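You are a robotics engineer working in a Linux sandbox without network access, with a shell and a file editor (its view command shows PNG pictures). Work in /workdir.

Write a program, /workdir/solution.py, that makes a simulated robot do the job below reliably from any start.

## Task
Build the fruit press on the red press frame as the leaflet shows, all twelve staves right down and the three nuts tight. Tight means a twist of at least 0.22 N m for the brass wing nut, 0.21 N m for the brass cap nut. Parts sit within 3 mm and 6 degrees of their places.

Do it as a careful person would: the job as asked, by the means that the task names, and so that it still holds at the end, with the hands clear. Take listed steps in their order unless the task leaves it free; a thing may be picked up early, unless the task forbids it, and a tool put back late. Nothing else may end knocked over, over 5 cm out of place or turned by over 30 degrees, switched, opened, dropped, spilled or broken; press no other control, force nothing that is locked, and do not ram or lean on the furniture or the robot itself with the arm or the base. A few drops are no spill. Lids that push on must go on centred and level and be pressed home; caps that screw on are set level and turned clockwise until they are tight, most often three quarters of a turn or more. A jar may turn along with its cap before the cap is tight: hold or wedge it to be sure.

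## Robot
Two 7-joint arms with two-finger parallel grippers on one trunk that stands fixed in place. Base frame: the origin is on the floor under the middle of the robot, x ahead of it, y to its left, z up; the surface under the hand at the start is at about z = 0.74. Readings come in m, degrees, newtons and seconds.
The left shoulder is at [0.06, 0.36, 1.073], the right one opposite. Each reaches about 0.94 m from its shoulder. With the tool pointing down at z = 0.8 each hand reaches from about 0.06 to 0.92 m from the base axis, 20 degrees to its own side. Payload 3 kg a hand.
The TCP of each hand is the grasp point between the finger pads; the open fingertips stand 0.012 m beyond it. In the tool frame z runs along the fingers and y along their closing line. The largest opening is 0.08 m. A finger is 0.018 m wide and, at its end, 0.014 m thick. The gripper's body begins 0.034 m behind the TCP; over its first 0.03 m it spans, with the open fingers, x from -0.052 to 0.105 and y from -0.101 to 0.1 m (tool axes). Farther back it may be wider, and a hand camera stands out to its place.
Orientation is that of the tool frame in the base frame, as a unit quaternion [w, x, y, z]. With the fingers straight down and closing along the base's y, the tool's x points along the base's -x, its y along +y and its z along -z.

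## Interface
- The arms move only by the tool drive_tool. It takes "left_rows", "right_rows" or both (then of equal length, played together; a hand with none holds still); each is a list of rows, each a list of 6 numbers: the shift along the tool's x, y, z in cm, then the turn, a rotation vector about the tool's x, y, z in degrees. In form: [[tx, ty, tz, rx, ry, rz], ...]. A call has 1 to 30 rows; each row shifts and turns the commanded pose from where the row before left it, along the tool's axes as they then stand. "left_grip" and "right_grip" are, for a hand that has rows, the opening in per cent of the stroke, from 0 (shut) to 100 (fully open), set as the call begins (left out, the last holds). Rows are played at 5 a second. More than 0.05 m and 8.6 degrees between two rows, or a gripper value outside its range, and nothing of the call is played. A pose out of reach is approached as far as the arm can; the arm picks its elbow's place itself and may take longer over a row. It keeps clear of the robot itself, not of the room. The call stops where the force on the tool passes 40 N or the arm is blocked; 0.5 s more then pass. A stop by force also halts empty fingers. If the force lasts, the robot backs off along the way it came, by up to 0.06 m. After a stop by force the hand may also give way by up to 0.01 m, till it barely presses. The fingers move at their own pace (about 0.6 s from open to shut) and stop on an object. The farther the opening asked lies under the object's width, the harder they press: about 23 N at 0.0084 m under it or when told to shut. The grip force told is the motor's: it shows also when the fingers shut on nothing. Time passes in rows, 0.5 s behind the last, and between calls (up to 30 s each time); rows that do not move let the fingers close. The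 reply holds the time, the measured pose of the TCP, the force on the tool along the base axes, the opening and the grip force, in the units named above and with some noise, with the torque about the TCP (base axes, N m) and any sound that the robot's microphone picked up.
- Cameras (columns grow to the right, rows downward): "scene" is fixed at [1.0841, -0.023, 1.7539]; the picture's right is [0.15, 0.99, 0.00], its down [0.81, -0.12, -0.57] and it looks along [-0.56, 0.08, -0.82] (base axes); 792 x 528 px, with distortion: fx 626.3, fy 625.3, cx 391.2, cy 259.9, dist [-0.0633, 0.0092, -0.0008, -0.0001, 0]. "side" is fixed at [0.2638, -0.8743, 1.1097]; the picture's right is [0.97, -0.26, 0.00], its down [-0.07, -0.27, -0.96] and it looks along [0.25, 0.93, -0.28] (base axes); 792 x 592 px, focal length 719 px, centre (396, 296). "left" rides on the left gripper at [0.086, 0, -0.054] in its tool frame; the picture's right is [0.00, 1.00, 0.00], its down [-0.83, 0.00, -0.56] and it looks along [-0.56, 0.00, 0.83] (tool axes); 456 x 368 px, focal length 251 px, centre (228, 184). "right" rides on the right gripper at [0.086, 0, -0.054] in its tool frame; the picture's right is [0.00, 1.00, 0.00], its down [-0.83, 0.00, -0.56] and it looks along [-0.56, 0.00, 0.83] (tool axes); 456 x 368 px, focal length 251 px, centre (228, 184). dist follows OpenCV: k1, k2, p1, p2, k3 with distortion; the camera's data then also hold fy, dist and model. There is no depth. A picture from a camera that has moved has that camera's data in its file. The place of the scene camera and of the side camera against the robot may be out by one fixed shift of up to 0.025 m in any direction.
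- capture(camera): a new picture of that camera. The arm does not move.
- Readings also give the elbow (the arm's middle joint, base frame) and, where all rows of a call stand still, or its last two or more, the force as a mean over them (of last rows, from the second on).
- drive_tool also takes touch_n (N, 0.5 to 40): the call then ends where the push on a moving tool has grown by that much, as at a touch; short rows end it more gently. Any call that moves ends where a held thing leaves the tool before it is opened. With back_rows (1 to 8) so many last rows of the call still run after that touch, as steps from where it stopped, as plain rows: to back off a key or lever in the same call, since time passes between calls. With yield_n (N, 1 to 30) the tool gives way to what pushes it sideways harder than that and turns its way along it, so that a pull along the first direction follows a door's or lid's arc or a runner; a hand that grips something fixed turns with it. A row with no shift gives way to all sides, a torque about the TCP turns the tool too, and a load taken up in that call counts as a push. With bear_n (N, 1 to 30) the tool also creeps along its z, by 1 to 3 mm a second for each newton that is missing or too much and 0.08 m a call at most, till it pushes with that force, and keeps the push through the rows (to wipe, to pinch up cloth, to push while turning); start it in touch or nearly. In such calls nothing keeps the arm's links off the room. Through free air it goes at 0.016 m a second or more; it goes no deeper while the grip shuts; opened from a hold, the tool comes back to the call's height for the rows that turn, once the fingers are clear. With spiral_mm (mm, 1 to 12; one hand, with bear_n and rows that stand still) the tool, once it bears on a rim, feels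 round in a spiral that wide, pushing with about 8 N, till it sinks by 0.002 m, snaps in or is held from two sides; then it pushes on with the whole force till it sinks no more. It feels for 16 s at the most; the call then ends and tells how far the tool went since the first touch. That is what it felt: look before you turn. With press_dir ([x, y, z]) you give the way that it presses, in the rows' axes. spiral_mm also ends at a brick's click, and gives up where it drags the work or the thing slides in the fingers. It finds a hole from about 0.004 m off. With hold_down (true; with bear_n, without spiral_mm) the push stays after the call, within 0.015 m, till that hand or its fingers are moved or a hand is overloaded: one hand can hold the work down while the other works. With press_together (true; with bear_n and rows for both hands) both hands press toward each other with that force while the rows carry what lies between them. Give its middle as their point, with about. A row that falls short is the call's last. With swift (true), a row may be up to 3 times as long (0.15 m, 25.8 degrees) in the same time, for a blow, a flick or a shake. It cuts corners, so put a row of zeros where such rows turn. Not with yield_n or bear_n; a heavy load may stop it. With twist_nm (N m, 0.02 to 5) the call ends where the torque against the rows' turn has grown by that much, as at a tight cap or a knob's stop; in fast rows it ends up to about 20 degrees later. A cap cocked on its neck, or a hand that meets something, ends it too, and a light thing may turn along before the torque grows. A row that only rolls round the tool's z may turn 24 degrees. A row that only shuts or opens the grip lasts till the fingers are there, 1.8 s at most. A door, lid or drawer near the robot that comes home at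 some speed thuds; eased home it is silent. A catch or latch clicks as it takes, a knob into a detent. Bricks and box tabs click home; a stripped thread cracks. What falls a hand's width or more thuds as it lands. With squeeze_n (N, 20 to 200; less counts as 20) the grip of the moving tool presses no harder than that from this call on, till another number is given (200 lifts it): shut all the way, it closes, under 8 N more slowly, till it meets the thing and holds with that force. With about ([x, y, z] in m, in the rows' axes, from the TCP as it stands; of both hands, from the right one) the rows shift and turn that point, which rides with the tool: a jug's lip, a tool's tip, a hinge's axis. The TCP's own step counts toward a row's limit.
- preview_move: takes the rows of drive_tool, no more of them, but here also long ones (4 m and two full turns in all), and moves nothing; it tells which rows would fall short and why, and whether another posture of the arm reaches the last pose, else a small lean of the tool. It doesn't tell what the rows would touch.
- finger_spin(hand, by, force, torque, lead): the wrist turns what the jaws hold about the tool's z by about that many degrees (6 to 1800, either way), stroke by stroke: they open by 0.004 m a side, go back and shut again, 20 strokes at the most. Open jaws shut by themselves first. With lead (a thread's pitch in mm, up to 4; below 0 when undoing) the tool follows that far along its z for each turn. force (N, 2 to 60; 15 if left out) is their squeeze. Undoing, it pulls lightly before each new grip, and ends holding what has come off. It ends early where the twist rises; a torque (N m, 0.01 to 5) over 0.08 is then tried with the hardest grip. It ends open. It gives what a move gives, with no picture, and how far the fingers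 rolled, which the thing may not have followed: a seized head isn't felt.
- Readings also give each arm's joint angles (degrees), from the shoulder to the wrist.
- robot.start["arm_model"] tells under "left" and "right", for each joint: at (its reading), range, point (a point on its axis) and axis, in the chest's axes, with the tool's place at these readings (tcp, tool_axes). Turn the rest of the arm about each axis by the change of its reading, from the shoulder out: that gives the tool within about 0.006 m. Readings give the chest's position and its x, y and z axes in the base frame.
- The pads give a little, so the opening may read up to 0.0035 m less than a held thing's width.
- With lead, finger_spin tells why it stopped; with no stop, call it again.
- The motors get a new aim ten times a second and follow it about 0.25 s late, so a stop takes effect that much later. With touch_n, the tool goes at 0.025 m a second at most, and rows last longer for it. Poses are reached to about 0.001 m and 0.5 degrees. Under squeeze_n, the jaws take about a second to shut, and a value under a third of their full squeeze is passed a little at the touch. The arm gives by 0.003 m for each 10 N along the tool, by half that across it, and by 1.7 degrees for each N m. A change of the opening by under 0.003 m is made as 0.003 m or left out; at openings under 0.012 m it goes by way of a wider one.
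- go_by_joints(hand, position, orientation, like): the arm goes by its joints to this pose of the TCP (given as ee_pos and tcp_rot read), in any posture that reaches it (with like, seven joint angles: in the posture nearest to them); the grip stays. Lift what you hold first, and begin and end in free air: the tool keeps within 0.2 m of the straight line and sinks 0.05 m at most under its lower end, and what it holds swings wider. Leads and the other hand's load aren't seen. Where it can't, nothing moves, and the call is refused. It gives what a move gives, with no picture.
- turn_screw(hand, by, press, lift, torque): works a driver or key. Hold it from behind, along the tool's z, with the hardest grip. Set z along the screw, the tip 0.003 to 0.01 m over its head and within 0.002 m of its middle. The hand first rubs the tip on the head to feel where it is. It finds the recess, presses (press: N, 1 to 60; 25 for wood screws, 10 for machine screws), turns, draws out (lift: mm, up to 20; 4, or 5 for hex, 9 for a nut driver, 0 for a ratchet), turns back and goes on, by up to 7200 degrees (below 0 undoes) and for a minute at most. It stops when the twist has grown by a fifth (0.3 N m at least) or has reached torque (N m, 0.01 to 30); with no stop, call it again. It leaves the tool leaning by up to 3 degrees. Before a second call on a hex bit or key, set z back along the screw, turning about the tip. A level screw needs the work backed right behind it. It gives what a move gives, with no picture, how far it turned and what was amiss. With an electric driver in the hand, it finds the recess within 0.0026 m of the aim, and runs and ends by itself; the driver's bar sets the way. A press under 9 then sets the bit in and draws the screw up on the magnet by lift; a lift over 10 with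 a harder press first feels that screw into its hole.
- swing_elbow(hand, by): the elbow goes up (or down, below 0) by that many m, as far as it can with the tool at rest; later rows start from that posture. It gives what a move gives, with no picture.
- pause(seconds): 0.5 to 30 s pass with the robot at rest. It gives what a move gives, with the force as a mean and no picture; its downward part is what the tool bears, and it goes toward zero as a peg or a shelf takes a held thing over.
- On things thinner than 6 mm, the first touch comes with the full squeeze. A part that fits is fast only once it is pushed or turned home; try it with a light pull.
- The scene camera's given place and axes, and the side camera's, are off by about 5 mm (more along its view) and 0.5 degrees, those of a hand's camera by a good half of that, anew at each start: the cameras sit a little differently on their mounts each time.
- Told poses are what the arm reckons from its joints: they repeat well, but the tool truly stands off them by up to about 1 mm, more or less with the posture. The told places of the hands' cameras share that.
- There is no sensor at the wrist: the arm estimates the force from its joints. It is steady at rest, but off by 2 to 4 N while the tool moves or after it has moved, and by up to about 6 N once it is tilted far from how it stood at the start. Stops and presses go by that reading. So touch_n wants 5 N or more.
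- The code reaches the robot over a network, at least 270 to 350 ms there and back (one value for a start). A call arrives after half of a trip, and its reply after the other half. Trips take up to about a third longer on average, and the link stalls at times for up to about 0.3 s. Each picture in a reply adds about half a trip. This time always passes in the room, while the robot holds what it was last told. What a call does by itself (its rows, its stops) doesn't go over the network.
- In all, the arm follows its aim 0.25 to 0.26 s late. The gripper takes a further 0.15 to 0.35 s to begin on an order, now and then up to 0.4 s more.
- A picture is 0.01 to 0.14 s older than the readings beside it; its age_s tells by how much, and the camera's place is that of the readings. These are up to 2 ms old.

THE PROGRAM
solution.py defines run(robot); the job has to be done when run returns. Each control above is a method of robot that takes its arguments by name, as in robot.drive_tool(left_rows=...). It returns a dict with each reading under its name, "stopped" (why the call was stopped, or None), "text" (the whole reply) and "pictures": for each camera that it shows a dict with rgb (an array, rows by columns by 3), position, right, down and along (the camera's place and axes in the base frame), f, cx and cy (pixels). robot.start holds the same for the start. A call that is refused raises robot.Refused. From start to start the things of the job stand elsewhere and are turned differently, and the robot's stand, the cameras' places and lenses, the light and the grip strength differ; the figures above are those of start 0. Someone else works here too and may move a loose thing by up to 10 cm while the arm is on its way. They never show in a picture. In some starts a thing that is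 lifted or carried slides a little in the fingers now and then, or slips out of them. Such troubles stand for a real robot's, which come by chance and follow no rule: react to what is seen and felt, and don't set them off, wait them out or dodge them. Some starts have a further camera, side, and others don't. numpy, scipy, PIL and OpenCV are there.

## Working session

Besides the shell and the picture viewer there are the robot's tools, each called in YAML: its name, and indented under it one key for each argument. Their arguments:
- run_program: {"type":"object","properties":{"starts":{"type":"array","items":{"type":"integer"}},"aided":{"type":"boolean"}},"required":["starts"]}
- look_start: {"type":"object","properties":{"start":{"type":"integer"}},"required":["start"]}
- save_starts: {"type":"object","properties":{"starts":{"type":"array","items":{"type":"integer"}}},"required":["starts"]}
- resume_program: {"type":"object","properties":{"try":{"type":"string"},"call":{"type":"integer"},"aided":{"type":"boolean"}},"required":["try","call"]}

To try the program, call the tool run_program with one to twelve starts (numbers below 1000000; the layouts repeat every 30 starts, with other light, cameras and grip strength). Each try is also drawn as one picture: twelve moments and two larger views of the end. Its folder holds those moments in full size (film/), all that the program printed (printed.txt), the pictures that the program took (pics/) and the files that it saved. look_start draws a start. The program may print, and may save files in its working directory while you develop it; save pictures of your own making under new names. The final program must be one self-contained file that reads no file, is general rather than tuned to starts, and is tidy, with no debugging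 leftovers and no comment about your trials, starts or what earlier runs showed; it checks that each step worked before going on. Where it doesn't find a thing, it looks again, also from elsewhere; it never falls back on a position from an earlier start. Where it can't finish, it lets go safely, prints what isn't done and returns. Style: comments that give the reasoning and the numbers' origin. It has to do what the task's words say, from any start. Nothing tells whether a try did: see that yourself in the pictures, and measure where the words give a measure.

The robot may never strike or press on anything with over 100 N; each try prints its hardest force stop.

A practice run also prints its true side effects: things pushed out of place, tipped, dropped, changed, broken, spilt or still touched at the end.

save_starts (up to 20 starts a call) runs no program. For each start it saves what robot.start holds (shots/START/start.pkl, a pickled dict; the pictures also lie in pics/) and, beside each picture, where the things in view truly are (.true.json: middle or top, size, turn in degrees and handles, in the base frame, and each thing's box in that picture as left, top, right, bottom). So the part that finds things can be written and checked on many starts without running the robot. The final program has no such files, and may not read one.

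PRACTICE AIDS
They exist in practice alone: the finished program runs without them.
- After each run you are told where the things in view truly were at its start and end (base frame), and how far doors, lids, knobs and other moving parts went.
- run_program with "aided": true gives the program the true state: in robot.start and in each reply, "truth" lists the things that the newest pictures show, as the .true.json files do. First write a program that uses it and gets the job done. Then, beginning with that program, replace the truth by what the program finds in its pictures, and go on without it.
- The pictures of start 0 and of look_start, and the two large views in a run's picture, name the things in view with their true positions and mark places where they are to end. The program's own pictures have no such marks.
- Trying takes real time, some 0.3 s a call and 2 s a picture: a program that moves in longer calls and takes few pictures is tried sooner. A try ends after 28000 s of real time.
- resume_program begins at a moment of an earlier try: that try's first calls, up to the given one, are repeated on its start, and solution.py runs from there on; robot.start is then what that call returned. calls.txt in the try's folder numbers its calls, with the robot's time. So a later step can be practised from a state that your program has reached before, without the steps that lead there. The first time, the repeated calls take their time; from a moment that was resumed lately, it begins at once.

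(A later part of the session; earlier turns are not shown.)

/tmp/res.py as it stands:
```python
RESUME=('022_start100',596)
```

```bash
cd /workdir; ls; ls dev src; wc -l src/*.py; cat dev/build.sh; cat dev/res.sh; cat dev/harness.py
```

```text
dev
pics
runs
shots
solution.py
src
start0
v
dev:
ba.py
base.py
build.sh
crop.py
dry.py
ex1.py
ex2.py
ex3.py
ex4.py
ex5.py
ex6.py
f1.json
f1.py
f2.json
f2.py
f3.json
f3.py
f4.py
f5.py
geo.py
harness.py
last.sh
layouts.pkl
layouts.py
lib.py
m1.py
ortho.py
res.sh
sfit.py
sheet.py
show.py
src_ctx3
src_ctx4
src_ctx5
t1.py
t10.py
t11.py
t12.py
t13.py
t14.py
t15.py
t16.py
t17.py
t2.py
t3.py
t4.py
t5.py
t6.py
t7.py
t8.py
t9.py
x23.py
x24.py
zo.py
zoom.py

src:
a_geometry.py
b_models.py
c_vision.py
d_arm.py
e_bench.py
f_grips.py
g_hands.py
h_press.py
   231 src/a_geometry.py
   313 src/b_models.py
   510 src/c_vision.py
   205 src/d_arm.py
   290 src/e_bench.py
   192 src/f_grips.py
   404 src/g_hands.py
   211 src/h_press.py
  2356 total
cd /workdir; cat src/[a-z]_*.py "$@" > solution.py
# res.sh run call [extra.py]: dev build that resumes from a saved state
cd /workdir; r=$(basename $(ls -d runs/$1* | head -1)); echo "RESUME=('$r',$2)" > /tmp/res.py; sh dev/build.sh dev/harness.py /tmp/res.py $3; ls runs/$r/state$(printf %04d $2).pkl


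# ---------------- dev harness ----------------
import pickle, os, time as _time
np.set_printoptions(precision=2, suppress=True, linewidth=200)
RESUME=None
class Proxy:
    def __init__(s, robot, start, n=0): s.r=robot; s.start=start; s.Refused=robot.Refused; s.n=n; s.t=0; s.shop=None; s.log=open('log.txt','w')
    def __getattr__(s, name):
        f=getattr(s.r,name)
        def g(**k):
            s.n+=1; r=f(**k); s.t=r.get('time',s.t)
            kk={a:(len(b) if a.endswith('rows') else b) for a,b in k.items()}
            side='left' if 'left_rows' in k or 'left' in(k.get('hand'),k.get('camera')) else 'right'
            print(s.n,s.t,name,kk,r.get(side+'_ee_pos'),'gap',r.get(side+'_finger_gap'),'F',r.get(side+'_force'),'T',r.get(side+'_ft_torque'),r.get('stopped'),'|',[l for l in r['text'].split('\n') if not l.startswith(('left','right','chest','time','stopped','taken'))],file=s.log,flush=True)
            if name=='capture' and s.shop:
                a=s.shop.arms[side=='right']
                pickle.dump(dict(side=side,tool=a.pose,gap=a.gap,mount=a.mount,hold=a.hold,load=s.shop.things.index(a.load) if a.load else None,things=[(t.kind,t.pose,t.state) for t in s.shop.things],pic=r['pictures'][side]),open(f'view{s.n:04d}.pkl','wb'))
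            return r
        return g
SAY=open('say.txt','w')
def say(*a): print(f'[{PX.n} {PX.t:.0f}s]',*[x[x.find(':')+2:][17:50] if isinstance(x,str) and x.startswith('stopped') else ' '.join(str(np.round(x,1)).split()) if isinstance(x,np.ndarray) else x for x in a],flush=True,file=SAY)
def mmdeg(T): return np.r_[place_of(T)/MM,rotvec_of(T)]
def save(shop):
    idx=lambda t: None if t is None else shop.things.index(t)
    pickle.dump(dict(start={k:v for k,v in PX.start.items() if k!='pictures'},things=[{k:v.side if k=='arm' else v for k,v in t.__dict__.items() if k!='shape'} for t in shop.things],frame=idx(shop.frame),table=shop.table,active=shop.active and shop.active.side,
        arms=[(a.mount,a.hold,idx(a.load),{k:v for k,v in a.reply.items() if k!='pictures'}) for a in shop.arms]),open(f'state{PX.n:04d}.pkl','wb'))
def begin(robot, cls, resume=None):
    global PX
    resume=resume or (RESUME if robot.start['time']>1 else None)
    if resume:
        class cls(cls):
            def attempt(s,f,*a):
                if f.__name__=='survey' or (a and getattr(a[0],'state','')=='built in') or (f.__name__=='clear_away' and not s.all_of(a[0][-1],'loose')): return
                return super().attempt(f,*a)
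            def give_seats(s): pass
    if not resume:
        PX=Proxy(robot,robot.start); shop=PX.shop=cls(PX); return shop
    d=pickle.load(open(f'/workdir/runs/{resume[0]}/state{resume[1]:04d}.pkl','rb'))
    PX=Proxy(robot,d['start'],resume[1]); shop=PX.shop=cls(PX); shop.things=[]
    for t in d['things']:
        o=Thing(t['kind'],t['pose']); o.__dict__.update(t); shop.things.append(o); o.arm=shop.arms[t.get('arm',d['active'])=='right']
    shop.frame=shop.things[d['frame']]; shop.table=d['table']; shop.active=shop.arms[d['active']=='right']
    for a,(m,h,l,r) in zip(shop.arms,d['arms']):
        a.mount,a.hold,a.load=m,h,None if l is None else shop.things[l]; a.read(r)
    return shop
def steps(s,*fs):
    import traceback
    try:
        for f in fs: f();save(s);say('done',f.__name__)
    except Exception:
        say(traceback.format_exc());save(s);print('FAILED',traceback.format_exc().splitlines()[-1])
```

```bash
cd /workdir; cat src/a_geometry.py src/b_models.py
```

```text
import contextlib
import dataclasses
import functools
import itertools

import cv2
import numpy as np
from scipy import ndimage, optimize
from scipy.spatial.transform import Rotation

MM = 0.001
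X, Y, Z = np.eye(3)


# --------------------------------------------------------------------------
# Poses are 4 x 4 matrices; lengths are in metres and angles in degrees.
# --------------------------------------------------------------------------

def shift(x=0.0, y=0.0, z=0.0):
    pose = np.eye(4)
    pose[:3, 3] = x, y, z
    return pose


def turn(rotvec):
    pose = np.eye(4)
    pose[:3, :3] = cv2.Rodrigues(np.radians(np.asarray(rotvec, float)))[0]
    return pose


def flat(x, y, z, yaw=0.0):
    """An upright pose."""
    return shift(x, y, z) @ turn(Z * yaw)


def from_axes(x_axis, y_axis, z_axis, origin):
    u, _, v = np.linalg.svd(np.column_stack([x_axis, y_axis, z_axis]))
    pose = shift(*origin)
    pose[:3, :3] = u @ v
    return pose


def nudge(six):
    """A small pose from three shifts in mm and three turns in degrees."""
    return shift(*(np.asarray(six[:3]) * MM)) @ turn(six[3:6])


def inv(pose):
    out = np.eye(4)
    out[:3, :3] = pose[:3, :3].T
    out[:3, 3] = -out[:3, :3] @ pose[:3, 3]
    return out


def apply(pose, points):
    return np.asarray(points, float) @ pose[:3, :3].T + pose[:3, 3]


def place_of(pose):
    return pose[:3, 3].copy()


def rotvec_of(pose):
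    return Rotation.from_matrix(pose[:3, :3]).as_rotvec(degrees=True)


def yaw_of(pose):
    return float(np.degrees(np.arctan2(pose[1, 0], pose[0, 0])))


def tilt_of(pose):
    return float(np.degrees(np.arccos(np.clip(pose[2, 2], -1, 1))))


def wrap(angle, period=360.0):
    return (angle + period / 2) % period - period / 2


def norm(vector):
    return float(np.linalg.norm(vector))


def unit(vector):
    return np.asarray(vector, float) / norm(vector)


def polygon(radius, corners, start=0.0):
    angles = np.radians(start + np.arange(corners) * 360.0 / corners)
    return radius * np.column_stack([np.cos(angles), np.sin(angles)])


def crosses(normals, offsets, starts, points, eye):
    """Whether the line from each point to the eye runs through one of the convex
    solids, whose planes n.p <= d begin in the lists at starts."""
    rate = (normals @ (eye - points).T).astype(np.float32)
    rate[rate == 0] = 1e-12
    share = (offsets[:, None] - normals @ points.T).astype(np.float32) / rate
    enter = np.maximum.reduceat(share * (rate < 0), starts)
    leave = np.minimum.reduceat(np.where(rate > 0, share, np.float32(1)), starts)
    return (np.minimum(leave, 1) > np.maximum(enter, 0)).any(axis=0)


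class Shape:
    """A part's model, built in mm: the edges that a picture shows of it, and the
    convex solids that it is made of. What is added gets its points a step apart
    and has the colour that is set then; of several, the first is its main one."""

    MOTLEY = "white red wood black brass"

    def __init__(self, step, colour=MOTLEY):
        self.step, self.colour = step, colour
        self.points = np.zeros((0, 3))
        self.tangents = np.zeros((0, 3))
        self.rods = []
        self.solids = []
        self.colours = []

    def _add(self, points, tangents, at):
        self.points = np.vstack([self.points, apply(at, points * MM)])
        self.tangents = np.vstack([self.tangents, tangents @ at[:3, :3].T])

    def line(self, a, b, at=np.eye(4)):
        a, b = np.asarray(a, float), np.asarray(b, float)
        count = max(1, int(norm(b - a) / self.step + 0.37))
        share = (np.arange(count)[:, None] + 0.5) / count
        self._add(a + share * (b - a), np.tile(unit(b - a), (count, 1)), at)

    def loop(self, outline, z, at=np.eye(4)):
        for a, b in zip(outline, np.roll(outline, -1, axis=0)):
            self.line([*a, z], [*b, z], at)

    def circle(self, radius, z, at=np.eye(4)):
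        ring = polygon(1.0, max(12, int(6.3 * radius / self.step + 0.37)), 5.0)
        zero = np.zeros((len(ring), 1))
        self._add(np.hstack([ring * radius, zero + z]),
                  np.hstack([-ring[:, 1:], ring[:, :1], zero]), at)

    def solid(self, outline, low, high, at=np.eye(4)):
        """A prism over a convex, anticlockwise outline, as planes n.p <= d."""
        outline = np.asarray(outline, float)
        sides = np.roll(outline, -1, axis=0) - outline
        normals = np.column_stack([sides[:, 1], -sides[:, 0], 0 * sides[:, 0]])
        normals /= np.linalg.norm(normals, axis=1, keepdims=True)
        offsets = np.r_[np.sum(normals[:, :2] * outline, axis=1), high, -low] * MM
        normals = np.vstack([normals, Z, -Z]) @ at[:3, :3].T
        corners = np.vstack([np.column_stack([outline, np.full(len(outline), z)])
                             for z in (low, high)])
        self.solids.append((normals, offsets + normals @ at[:3, 3], apply(at, corners * MM)))
        self.colours.append(self.colour)

    def prism(self, outline, low, high, at=np.eye(4), edges="top side foot"):
        self.solid(outline, low, high, at)
        if "top" in edges:
            self.loop(outline, high, at)
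        if "foot" in edges:
            self.loop(outline, low, at)
        if "side" in edges:
            for corner in outline:
                self.line([*corner, low], [*corner, high], at)

    def box(self, x, y, z, at=np.eye(4), edges="top side foot"):
        self.prism(rectangle(x, y), *z, at, edges)

    def rod(self, radius, low, high, at=np.eye(4), edges="top side foot"):
        """A cylinder; its outline depends on where it is seen from."""
        self.solid(polygon(radius * 0.985, 16), low, high, at)
        if "top" in edges:
            self.circle(radius, high, at)
        if "foot" in edges:
            self.circle(radius, low, at)
        if "side" in edges:
            count = max(2, int((high - low) / self.step + 0.37))
            heights = low + (np.arange(count) + 0.5) / count * (high - low)
            self.rods.append((at, radius * MM, heights * MM))

    def edges_from(self, eye):
        """Points and directions of all edges, seen from eye (in the part's frame)."""
        points, tangents = [self.points], [self.tangents]
        for at, radius, heights in self.rods:
            ex, ey, _ = apply(inv(at), eye)
            spread = np.arccos(min(1.0, radius / max(np.hypot(ex, ey), 1e-9)))
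            for angle in np.arctan2(ey, ex) + np.array([spread, -spread]):
                foot = radius * np.array([np.cos(angle), np.sin(angle), 0.0])
                points.append(apply(at, foot + heights[:, None] * Z))
                tangents.append(np.tile(at[:3, 2], (len(heights), 1)))
        return np.vstack(points), np.vstack(tangents)

    def hides(self, points, eye):
        """Which points have one of the solids between them and the eye. The solids
        count as 0.15 mm smaller, so that none hides its own edges."""
        hidden = np.zeros(len(points), bool)
        if self.solids:
            low, high = self.bounds()
            near = crosses(np.vstack([np.eye(3), -np.eye(3)]), np.r_[high, -low], [0], points, eye)
            normals, offsets, starts = self.planes()
            if near.any():
                hidden[near] = crosses(normals, offsets - 0.15 * MM, starts, points[near], eye)
        return hidden

    @functools.cache
    def corners(self):
        return np.vstack([corners for _, _, corners in self.solids])

    @functools.cache
    def bounds(self):
        return self.corners().min(axis=0), self.corners().max(axis=0)

    @functools.cache
    def planes(self):
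        """All solids' planes in one list, and where each solid's begin in it."""
        normals, offsets, _ = zip(*self.solids)
        return np.vstack(normals), np.concatenate(offsets), np.cumsum([0, *map(len, offsets)])[:-1]

    @functools.cache
    def filling(self):
        """Some 60 points spread through the solids."""
        points = np.random.default_rng(0).uniform(*self.bounds(), (4000, 3))
        normals, offsets, starts = self.planes()
        return points[np.maximum.reduceat(points @ normals.T - offsets, starts, axis=1).min(axis=1) < 0][:60]


def rectangle(x, y):
    return np.array([(x[0], y[0]), (x[1], y[0]), (x[1], y[1]), (x[0], y[1])], float)


def both(half):
    return -half, half


def at_mm(x=0.0, y=0.0, z=0.0):
    return shift(x * MM, y * MM, z * MM)


# --------------------------------------------------------------------------
# The parts. Sizes (mm) are measured on the parts themselves; each part's
# frame has its origin in the middle of its foot and z up, as it is built in.
# --------------------------------------------------------------------------

POST_Y, POST_SHOULDER, POST_TOP = 125.0, 184.0, 217.0
TRAY_FLOOR, PIN_X, PIN_TOP = 45.0, 86.0, 59.0
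RACK_Y, RACK_X, RACK_PITCH, RACK_FLOOR, RACK_TOP = 215.0, -25.0, 46.0, 4.0, 23.7
CAGE_TOP, SLOT_RADIUS = 88.0, 66.0
STAVE_LENGTH = 120.0
BAR_FOOT, BAR_TOP, SQUARE_FOOT, SQUARE_TOP, SPINDLE_TOP = 42.0, 57.5, 122.0, 131.0, 143.5
COLLAR_TOP, HANDLE_TOP, CAP_TOP = 8.0, 12.0, 24.0
HUB_RADIUS, WING_TIP_X, WING_TIP_Z = 8.5, 20.8, 15.1
FINGERTIP = 12.3    # beyond the TCP


def frame_shape():
    shape = Shape(5.0, "red")
    shape.solid(polygon(103.0, 24), 36.0, TRAY_FLOOR)
    shape.circle(104.0, 55.8)
    shape.circle(100.6, 55.8)
    shape.circle(100.6, TRAY_FLOOR)
    for k in range(24):
        shape.box((100.8, 103.0), both(13.4), (36.0, 55.8), turn(Z * 15 * k), "")
    shape.box((-135.5, -100.0), both(18.7), (39.0, 53.5), edges="")     # spout
    shape.box(both(25.0), both(146.5), (0.0, 8.5), edges="top")
    shape.box((-72.0, 112.0), both(20.0), (0.0, 8.5), edges="")
    shape.colour = Shape.MOTLEY     # the polished steel mirrors what is round it
    for side in (-1, 1):
        post, pin = at_mm(y=side * POST_Y), at_mm(x=side * PIN_X)
        shape.rod(7.85, 8.5, POST_SHOULDER - 2, post, "top side")
        shape.rod(3.6, POST_SHOULDER - 2, POST_TOP - 0.5, post, "")
        shape.circle(3.0, POST_TOP, post)
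        shape.rod(4.0, TRAY_FLOOR, PIN_TOP - 2.6, pin, "side")
        shape.circle(2.0, PIN_TOP, pin)
    return shape


def rack_shape():
    shape = Shape(6.0, "wood")
    shape.box(both(132.0), both(25.0), (0.0, RACK_TOP), edges="top side")
    return shape


def stave_shape():
    """x is across its thickness. Both ends are chamfered by 1.8 mm. Only they show
    how it has slid along its length, so their edges get the more points."""
    shape = Shape(6.0, "wood")
    shape.box(both(5.0), both(13.0), (3.0, STAVE_LENGTH - 3.0), edges="side")
    shape.step = 1.2
    for z in (3.0, STAVE_LENGTH - 3.0):
        shape.loop(rectangle(both(5.0), both(13.0)), z)
    shape.box(both(3.2), both(11.2), (0.0, STAVE_LENGTH), edges="top foot")
    return shape


def lugs_shape(step=2.0):
    """The cage's two lugs, along y."""
    shape = Shape(step, "black")
    for angle in (90, -90):
        shape.box((74.0, 96.9), both(10.8), (0.0, 4.0), turn(Z * angle), "top foot")
        for z in (0.0, 4.0):
            shape.circle(4.5, z, turn(Z * angle) @ at_mm(x=PIN_X))
    return shape


def cage_shape():
    """Two twelve-sided double hoops on six straps."""
    shape = lugs_shape(5.0)
    spread = np.tan(np.radians(15))

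    def wall(inner, outer):
        return [(inner, -inner * spread), (outer, -outer * spread),
                (outer, outer * spread), (inner, inner * spread)]

    for k, (low, high) in itertools.product(range(12), ((0.0, 14.2), (70.1, CAGE_TOP))):
        side = turn(Z * (15 + 30 * k))
        shape.solid(wall(72.0, 73.5), low, high, side)
        shape.solid(wall(58.5, 60.0), low, high, side)
        shape.solid([(62.0, -2.4), (74.5, -5.4), (74.5, 5.4), (62.0, 2.4)], low, high - 2,
                    turn(Z * 30 * k))
        for radius, z in itertools.product((58.5, 73.5), (low, high)):
            half = radius * spread - 2.0
            shape.line((radius, -half, z), (radius, half, z), side)
    for k in range(6):
        shape.box((74.7, 77.3), both(3.9), (0.0, 84.0), turn(Z * 60 * k), "side")
    return shape


def head_shape():
    """The bar (along x) with its spindle and pressing plate."""
    shape = Shape(4.0, "red")
    shape.box(both(140.0), both(14.0), (BAR_FOOT, BAR_TOP))
    for side in (-1, 1):
        shape.circle(4.5, BAR_TOP, at_mm(x=side * POST_Y))
    shape.rod(13.0, BAR_TOP, 65.3, edges="top side")
    shape.rod(12.0, 12.6, BAR_FOOT, edges="")
    shape.colour = "wood"
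    shape.rod(55.0, 0.0, 12.6, edges="top foot")
    shape.colour = "white"
    shape.rod(7.0, 65.3, SQUARE_FOOT, edges="side")
    shape.step = 2.0
    shape.box(both(5.0), both(5.0), (SQUARE_FOOT, SQUARE_TOP), edges="top side")
    shape.rod(3.6, SQUARE_TOP, SPINDLE_TOP - 0.5, edges="")
    shape.circle(3.0, SPINDLE_TOP)
    return shape


def collar_shape():
    shape = Shape(1.5, "white")
    shape.rod(12.0, 0.0, COLLAR_TOP)
    shape.circle(4.0, COLLAR_TOP)
    return shape


def wing_nut_shape():
    """The wings stand out along x."""
    shape = Shape(1.5, "brass")
    shape.rod(HUB_RADIUS, 0.0, 13.1)
    shape.circle(4.1, 13.1)
    shape.circle(4.1, 0.0)
    wing = np.array([(8.0, 3.5), (15.2, 6.4), (WING_TIP_X, WING_TIP_Z), (18.8, 23.6),
                     (13.0, 22.7), (8.0, 14.7)])
    for angle in (0, 180):
        shape.prism(wing, -2.0, 2.0, turn(Z * angle) @ turn(X * 90), "top foot")
    return shape


def handle_shape():
    shape = Shape(2.5, "black")
    shape.box(both(14.0), both(14.0), (0.0, HANDLE_TOP), edges="top side")
    shape.loop(rectangle(both(5.5), both(5.5)), HANDLE_TOP)
    for k in range(4):
        arm = turn(Z * 90 * k)
        shape.rod(6.2, 14.0, 56.0, arm @ at_mm(z=6.0) @ turn(Y * 90), "side")
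        shape.box((56.0, 60.0), both(3.0), (3.0, 9.0), arm, "")
    return shape


def cap_nut_shape():
    """A ten-sided knob, with corners on x, over a round foot."""
    shape = Shape(1.5, "brass")
    shape.prism(polygon(13.9, 10), 15.5, CAP_TOP - 0.3, edges="top")
    shape.rod(11.0, 0.0, 11.0, edges="side foot")
    shape.circle(4.1, 0.0)
    shape.rod(12.0, 11.0, 15.5, edges="")
    return shape


def stud_shape():
    """The end of any of the three threaded studs, from its tip."""
    shape = Shape(1.0, "white")
    shape.circle(3.0, 0.0)
    shape.rod(3.6, -16.0, -1.5, edges="side")
    return shape


def leaflet_shape():
    """The board: its foot edge lies along y, and it leans back toward x."""
    shape = Shape(8.0)
    shape.box((0.0, 3.0), both(210.0), (0.0, 305.0), turn(Y * 30), "")
    corners = [(0, -210, 0), (0, 210, 0), (0, 210, 305), (0, -210, 305)]
    for a, b in zip(corners, corners[1:] + corners[:1]):
        shape.line(a, b, turn(Y * 30))
    shape.box((0.0, 160.0), both(210.0), (0.0, 3.0), edges="")
    return shape


def surround_shape():
    """Whatever shows beyond the table's top, from the frame's foot, and 20 mm of that top."""
    shape = Shape(8.0)
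    for x, y in (((-2000, -240), both(2000)), ((430, 2000), both(2000)), (both(500), (700, 2000)), (both(500), (-2000, -700))):
        shape.box(x, y, (-1.0, 0.0), edges="")
    return shape


def pedestal_shape():
    """An arm's foot, from its shoulder."""
    shape = Shape(8.0)
    shape.rod(95.0, -340.0, 70.0, edges="")
    return shape


def pad_shape(gap):
    """The edges of the black pads that a hand's camera sees, in the tool's
    frame. Their places are known, so they tell where that camera sits."""
    shape = Shape(1.0)
    for side in (-1, 1):
        at = at_mm(y=side * gap / MM / 2)
        shape.line((8.7, side * 2, -5.45), (8.7, side * 8, -5.45), at)
        shape.line((-8.7, side * 2, -5.55), (-8.7, side * 7, -5.55), at)
        shape.line((8.7, side * 9.47, -4.5), (8.7, side * 9.47, 7.5), at)
        shape.line((8.8, side * 14.4, -4.5), (8.8, side * 14.3, 7.5), at)
        shape.line((7.5, side * 1.5, 10.55), (7.5, side * 8, 10.55), at)
    return shape


@functools.lru_cache(maxsize=32)
def finger_shape(gap):
    """What both fingers hide, in the tool's frame, with a little to spare."""
    shape = Shape(1.0)
    for angle in (0, 180):
        at = turn(Z * angle) @ at_mm(y=gap / MM / 2)
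        shape.box(both(9.5), (-1.6, 15.2), (-6.2, FINGERTIP), at, "")
        shank = [(8.0, -5.0), (8.0, -45.0), (28.0, -45.0), (28.0, -30.0), (15.5, -5.0)]
        shape.solid(shank, -11.5, 11.5, at @ turn(Z * 90) @ turn(X * 90))
    return shape


def box_skin(x, y, z, step=8.0):
    """Points (m) over the faces of a box (mm)."""
    axes = [np.linspace(low, high, int(np.ceil((high - low) / step)) + 1) for low, high in (x, y, z)]
    grid = np.stack(np.meshgrid(*axes, indexing="ij"), axis=-1)
    outer = np.ones(grid.shape[:3], bool)
    outer[1:-1, 1:-1, 1:-1] = False
    return grid[outer] * MM


@functools.cache
def hand_skin(side):
    """The hand behind the fingers: its slim body, the lump opposite the camera,
    the camera on its stalk, and the round last link, whose button block stands
    out aslant toward the arm's own side (1 left, -1 right)."""
    link = [np.column_stack([polygon(45 * MM, 30), np.full(30, z * MM)]) for z in range(-160, -99, 10)]
    block = apply(turn(Z * (180 - 45 * side)), box_skin((40, 89), both(25), (-152, -106)))
    return np.vstack([
        box_skin(both(20), both(101), (-44, -34)), box_skin(both(24), both(102), (-80, -46)),
        box_skin(both(28), both(102), (-130, -84), 10), box_skin((-52, -24), both(20), (-96, -45)),
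        box_skin((68, 106), both(18), (-74, -35)), box_skin((30, 68), both(8), (-100, -66)), block, *link])


@functools.lru_cache(maxsize=32)
def finger_skin(gap):
    half = gap / MM / 2
    one = np.vstack([box_skin(both(9), (half, half + 14.4), (-6, FINGERTIP), 5),
                     box_skin(both(10.5), (half + 8, half + 20), (-18, -6), 6),
                     box_skin(both(10.5), (half + 8, half + 27), (-34, -18), 8)])
    return np.vstack([one, one * (1, -1, 1)])


@functools.cache
def shape_skin(shape):
    """Points over a part, to keep it clear of the others while it is carried."""
    points = np.vstack([shape.corners(), shape.points])
    _, first = np.unique(np.round(points / (6 * MM)), axis=0, return_index=True)
    return points[first]


SHAPES = {"frame": frame_shape(), "rack": rack_shape(), "leaflet": leaflet_shape(),
          "cage": cage_shape(), "stave": stave_shape(), "head": head_shape(),
          "collar": collar_shape(), "wing nut": wing_nut_shape(), "handle": handle_shape(),
          "cap nut": cap_nut_shape(), "stud": stud_shape(), "surround": surround_shape(),
          "lugs": lugs_shape(), "pedestal": pedestal_shape()}


class Thing:
    """Something on the table. Its state is "fixed", or for a part "loose" (or "lost",
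    while its pose is not known), then "started" (a nut on its thread) and "built in"."""

    def __init__(self, kind, pose, state="loose"):
        self.kind, self.pose, self.state = kind, pose, state
        self.shape = SHAPES[kind]
        self.seat = None                # where a part belongs
        self.home = pose                # where it was last taken from
        self.edges = self.colour = 0.0  # how well these matched when it was seen
        self.arm = None                 # of a started nut: who turns it,
        self.turned = 0.0               # how far it has been turned,
        self.twists = []                # and the twist read on the way

    @property
    def rating(self):
        return (self.edges + self.colour) / 2

    @property
    def middle(self):
        return apply(self.pose, np.mean(self.shape.bounds(), axis=0))

    @property
    def skin(self):
        return apply(self.pose, shape_skin(self.shape))

    @property
    def upright(self):
        return tilt_of(self.pose) < 20.0

    @property
    def on_its_side(self):
        """Whether it is a wing nut that lies on its hub, rolled onto a wing or not."""
        return self.kind == "wing nut" and abs(self.pose[2, 1]) > 0.88 and abs(self.pose[2, 2]) < 0.2

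    def upended(self):
        """Its pose upside down in the same place."""
        return self.pose @ shift(z=self.shape.bounds()[1][2]) @ turn(X * 180)


def clearance(points, radii, things, enough=0.03):
    """The least distance from these balls to the things, up to enough. Taken to
    the solids' face planes, it errs on the safe side near corners."""
    least, columns = enough, np.vstack([points.T, np.ones(len(points))]).astype(np.float32)
    radii = np.broadcast_to(radii, len(points))
    for thing in things:
        if least < 0:
            break
        local = inv(thing.pose)[:3].astype(np.float32) @ columns
        low, high = np.float32(thing.shape.bounds())[..., None]
        near = np.maximum(low - local, local - high).max(axis=0) - radii < least
        if near.any():
            normals, offsets, starts = thing.shape.planes()
            gaps = np.maximum.reduceat(local[:, near].T @ np.float32(normals.T) - np.float32(offsets), starts, axis=1)
            least = min(least, float((gaps.min(axis=1) - radii[near]).min()))
    return least
```

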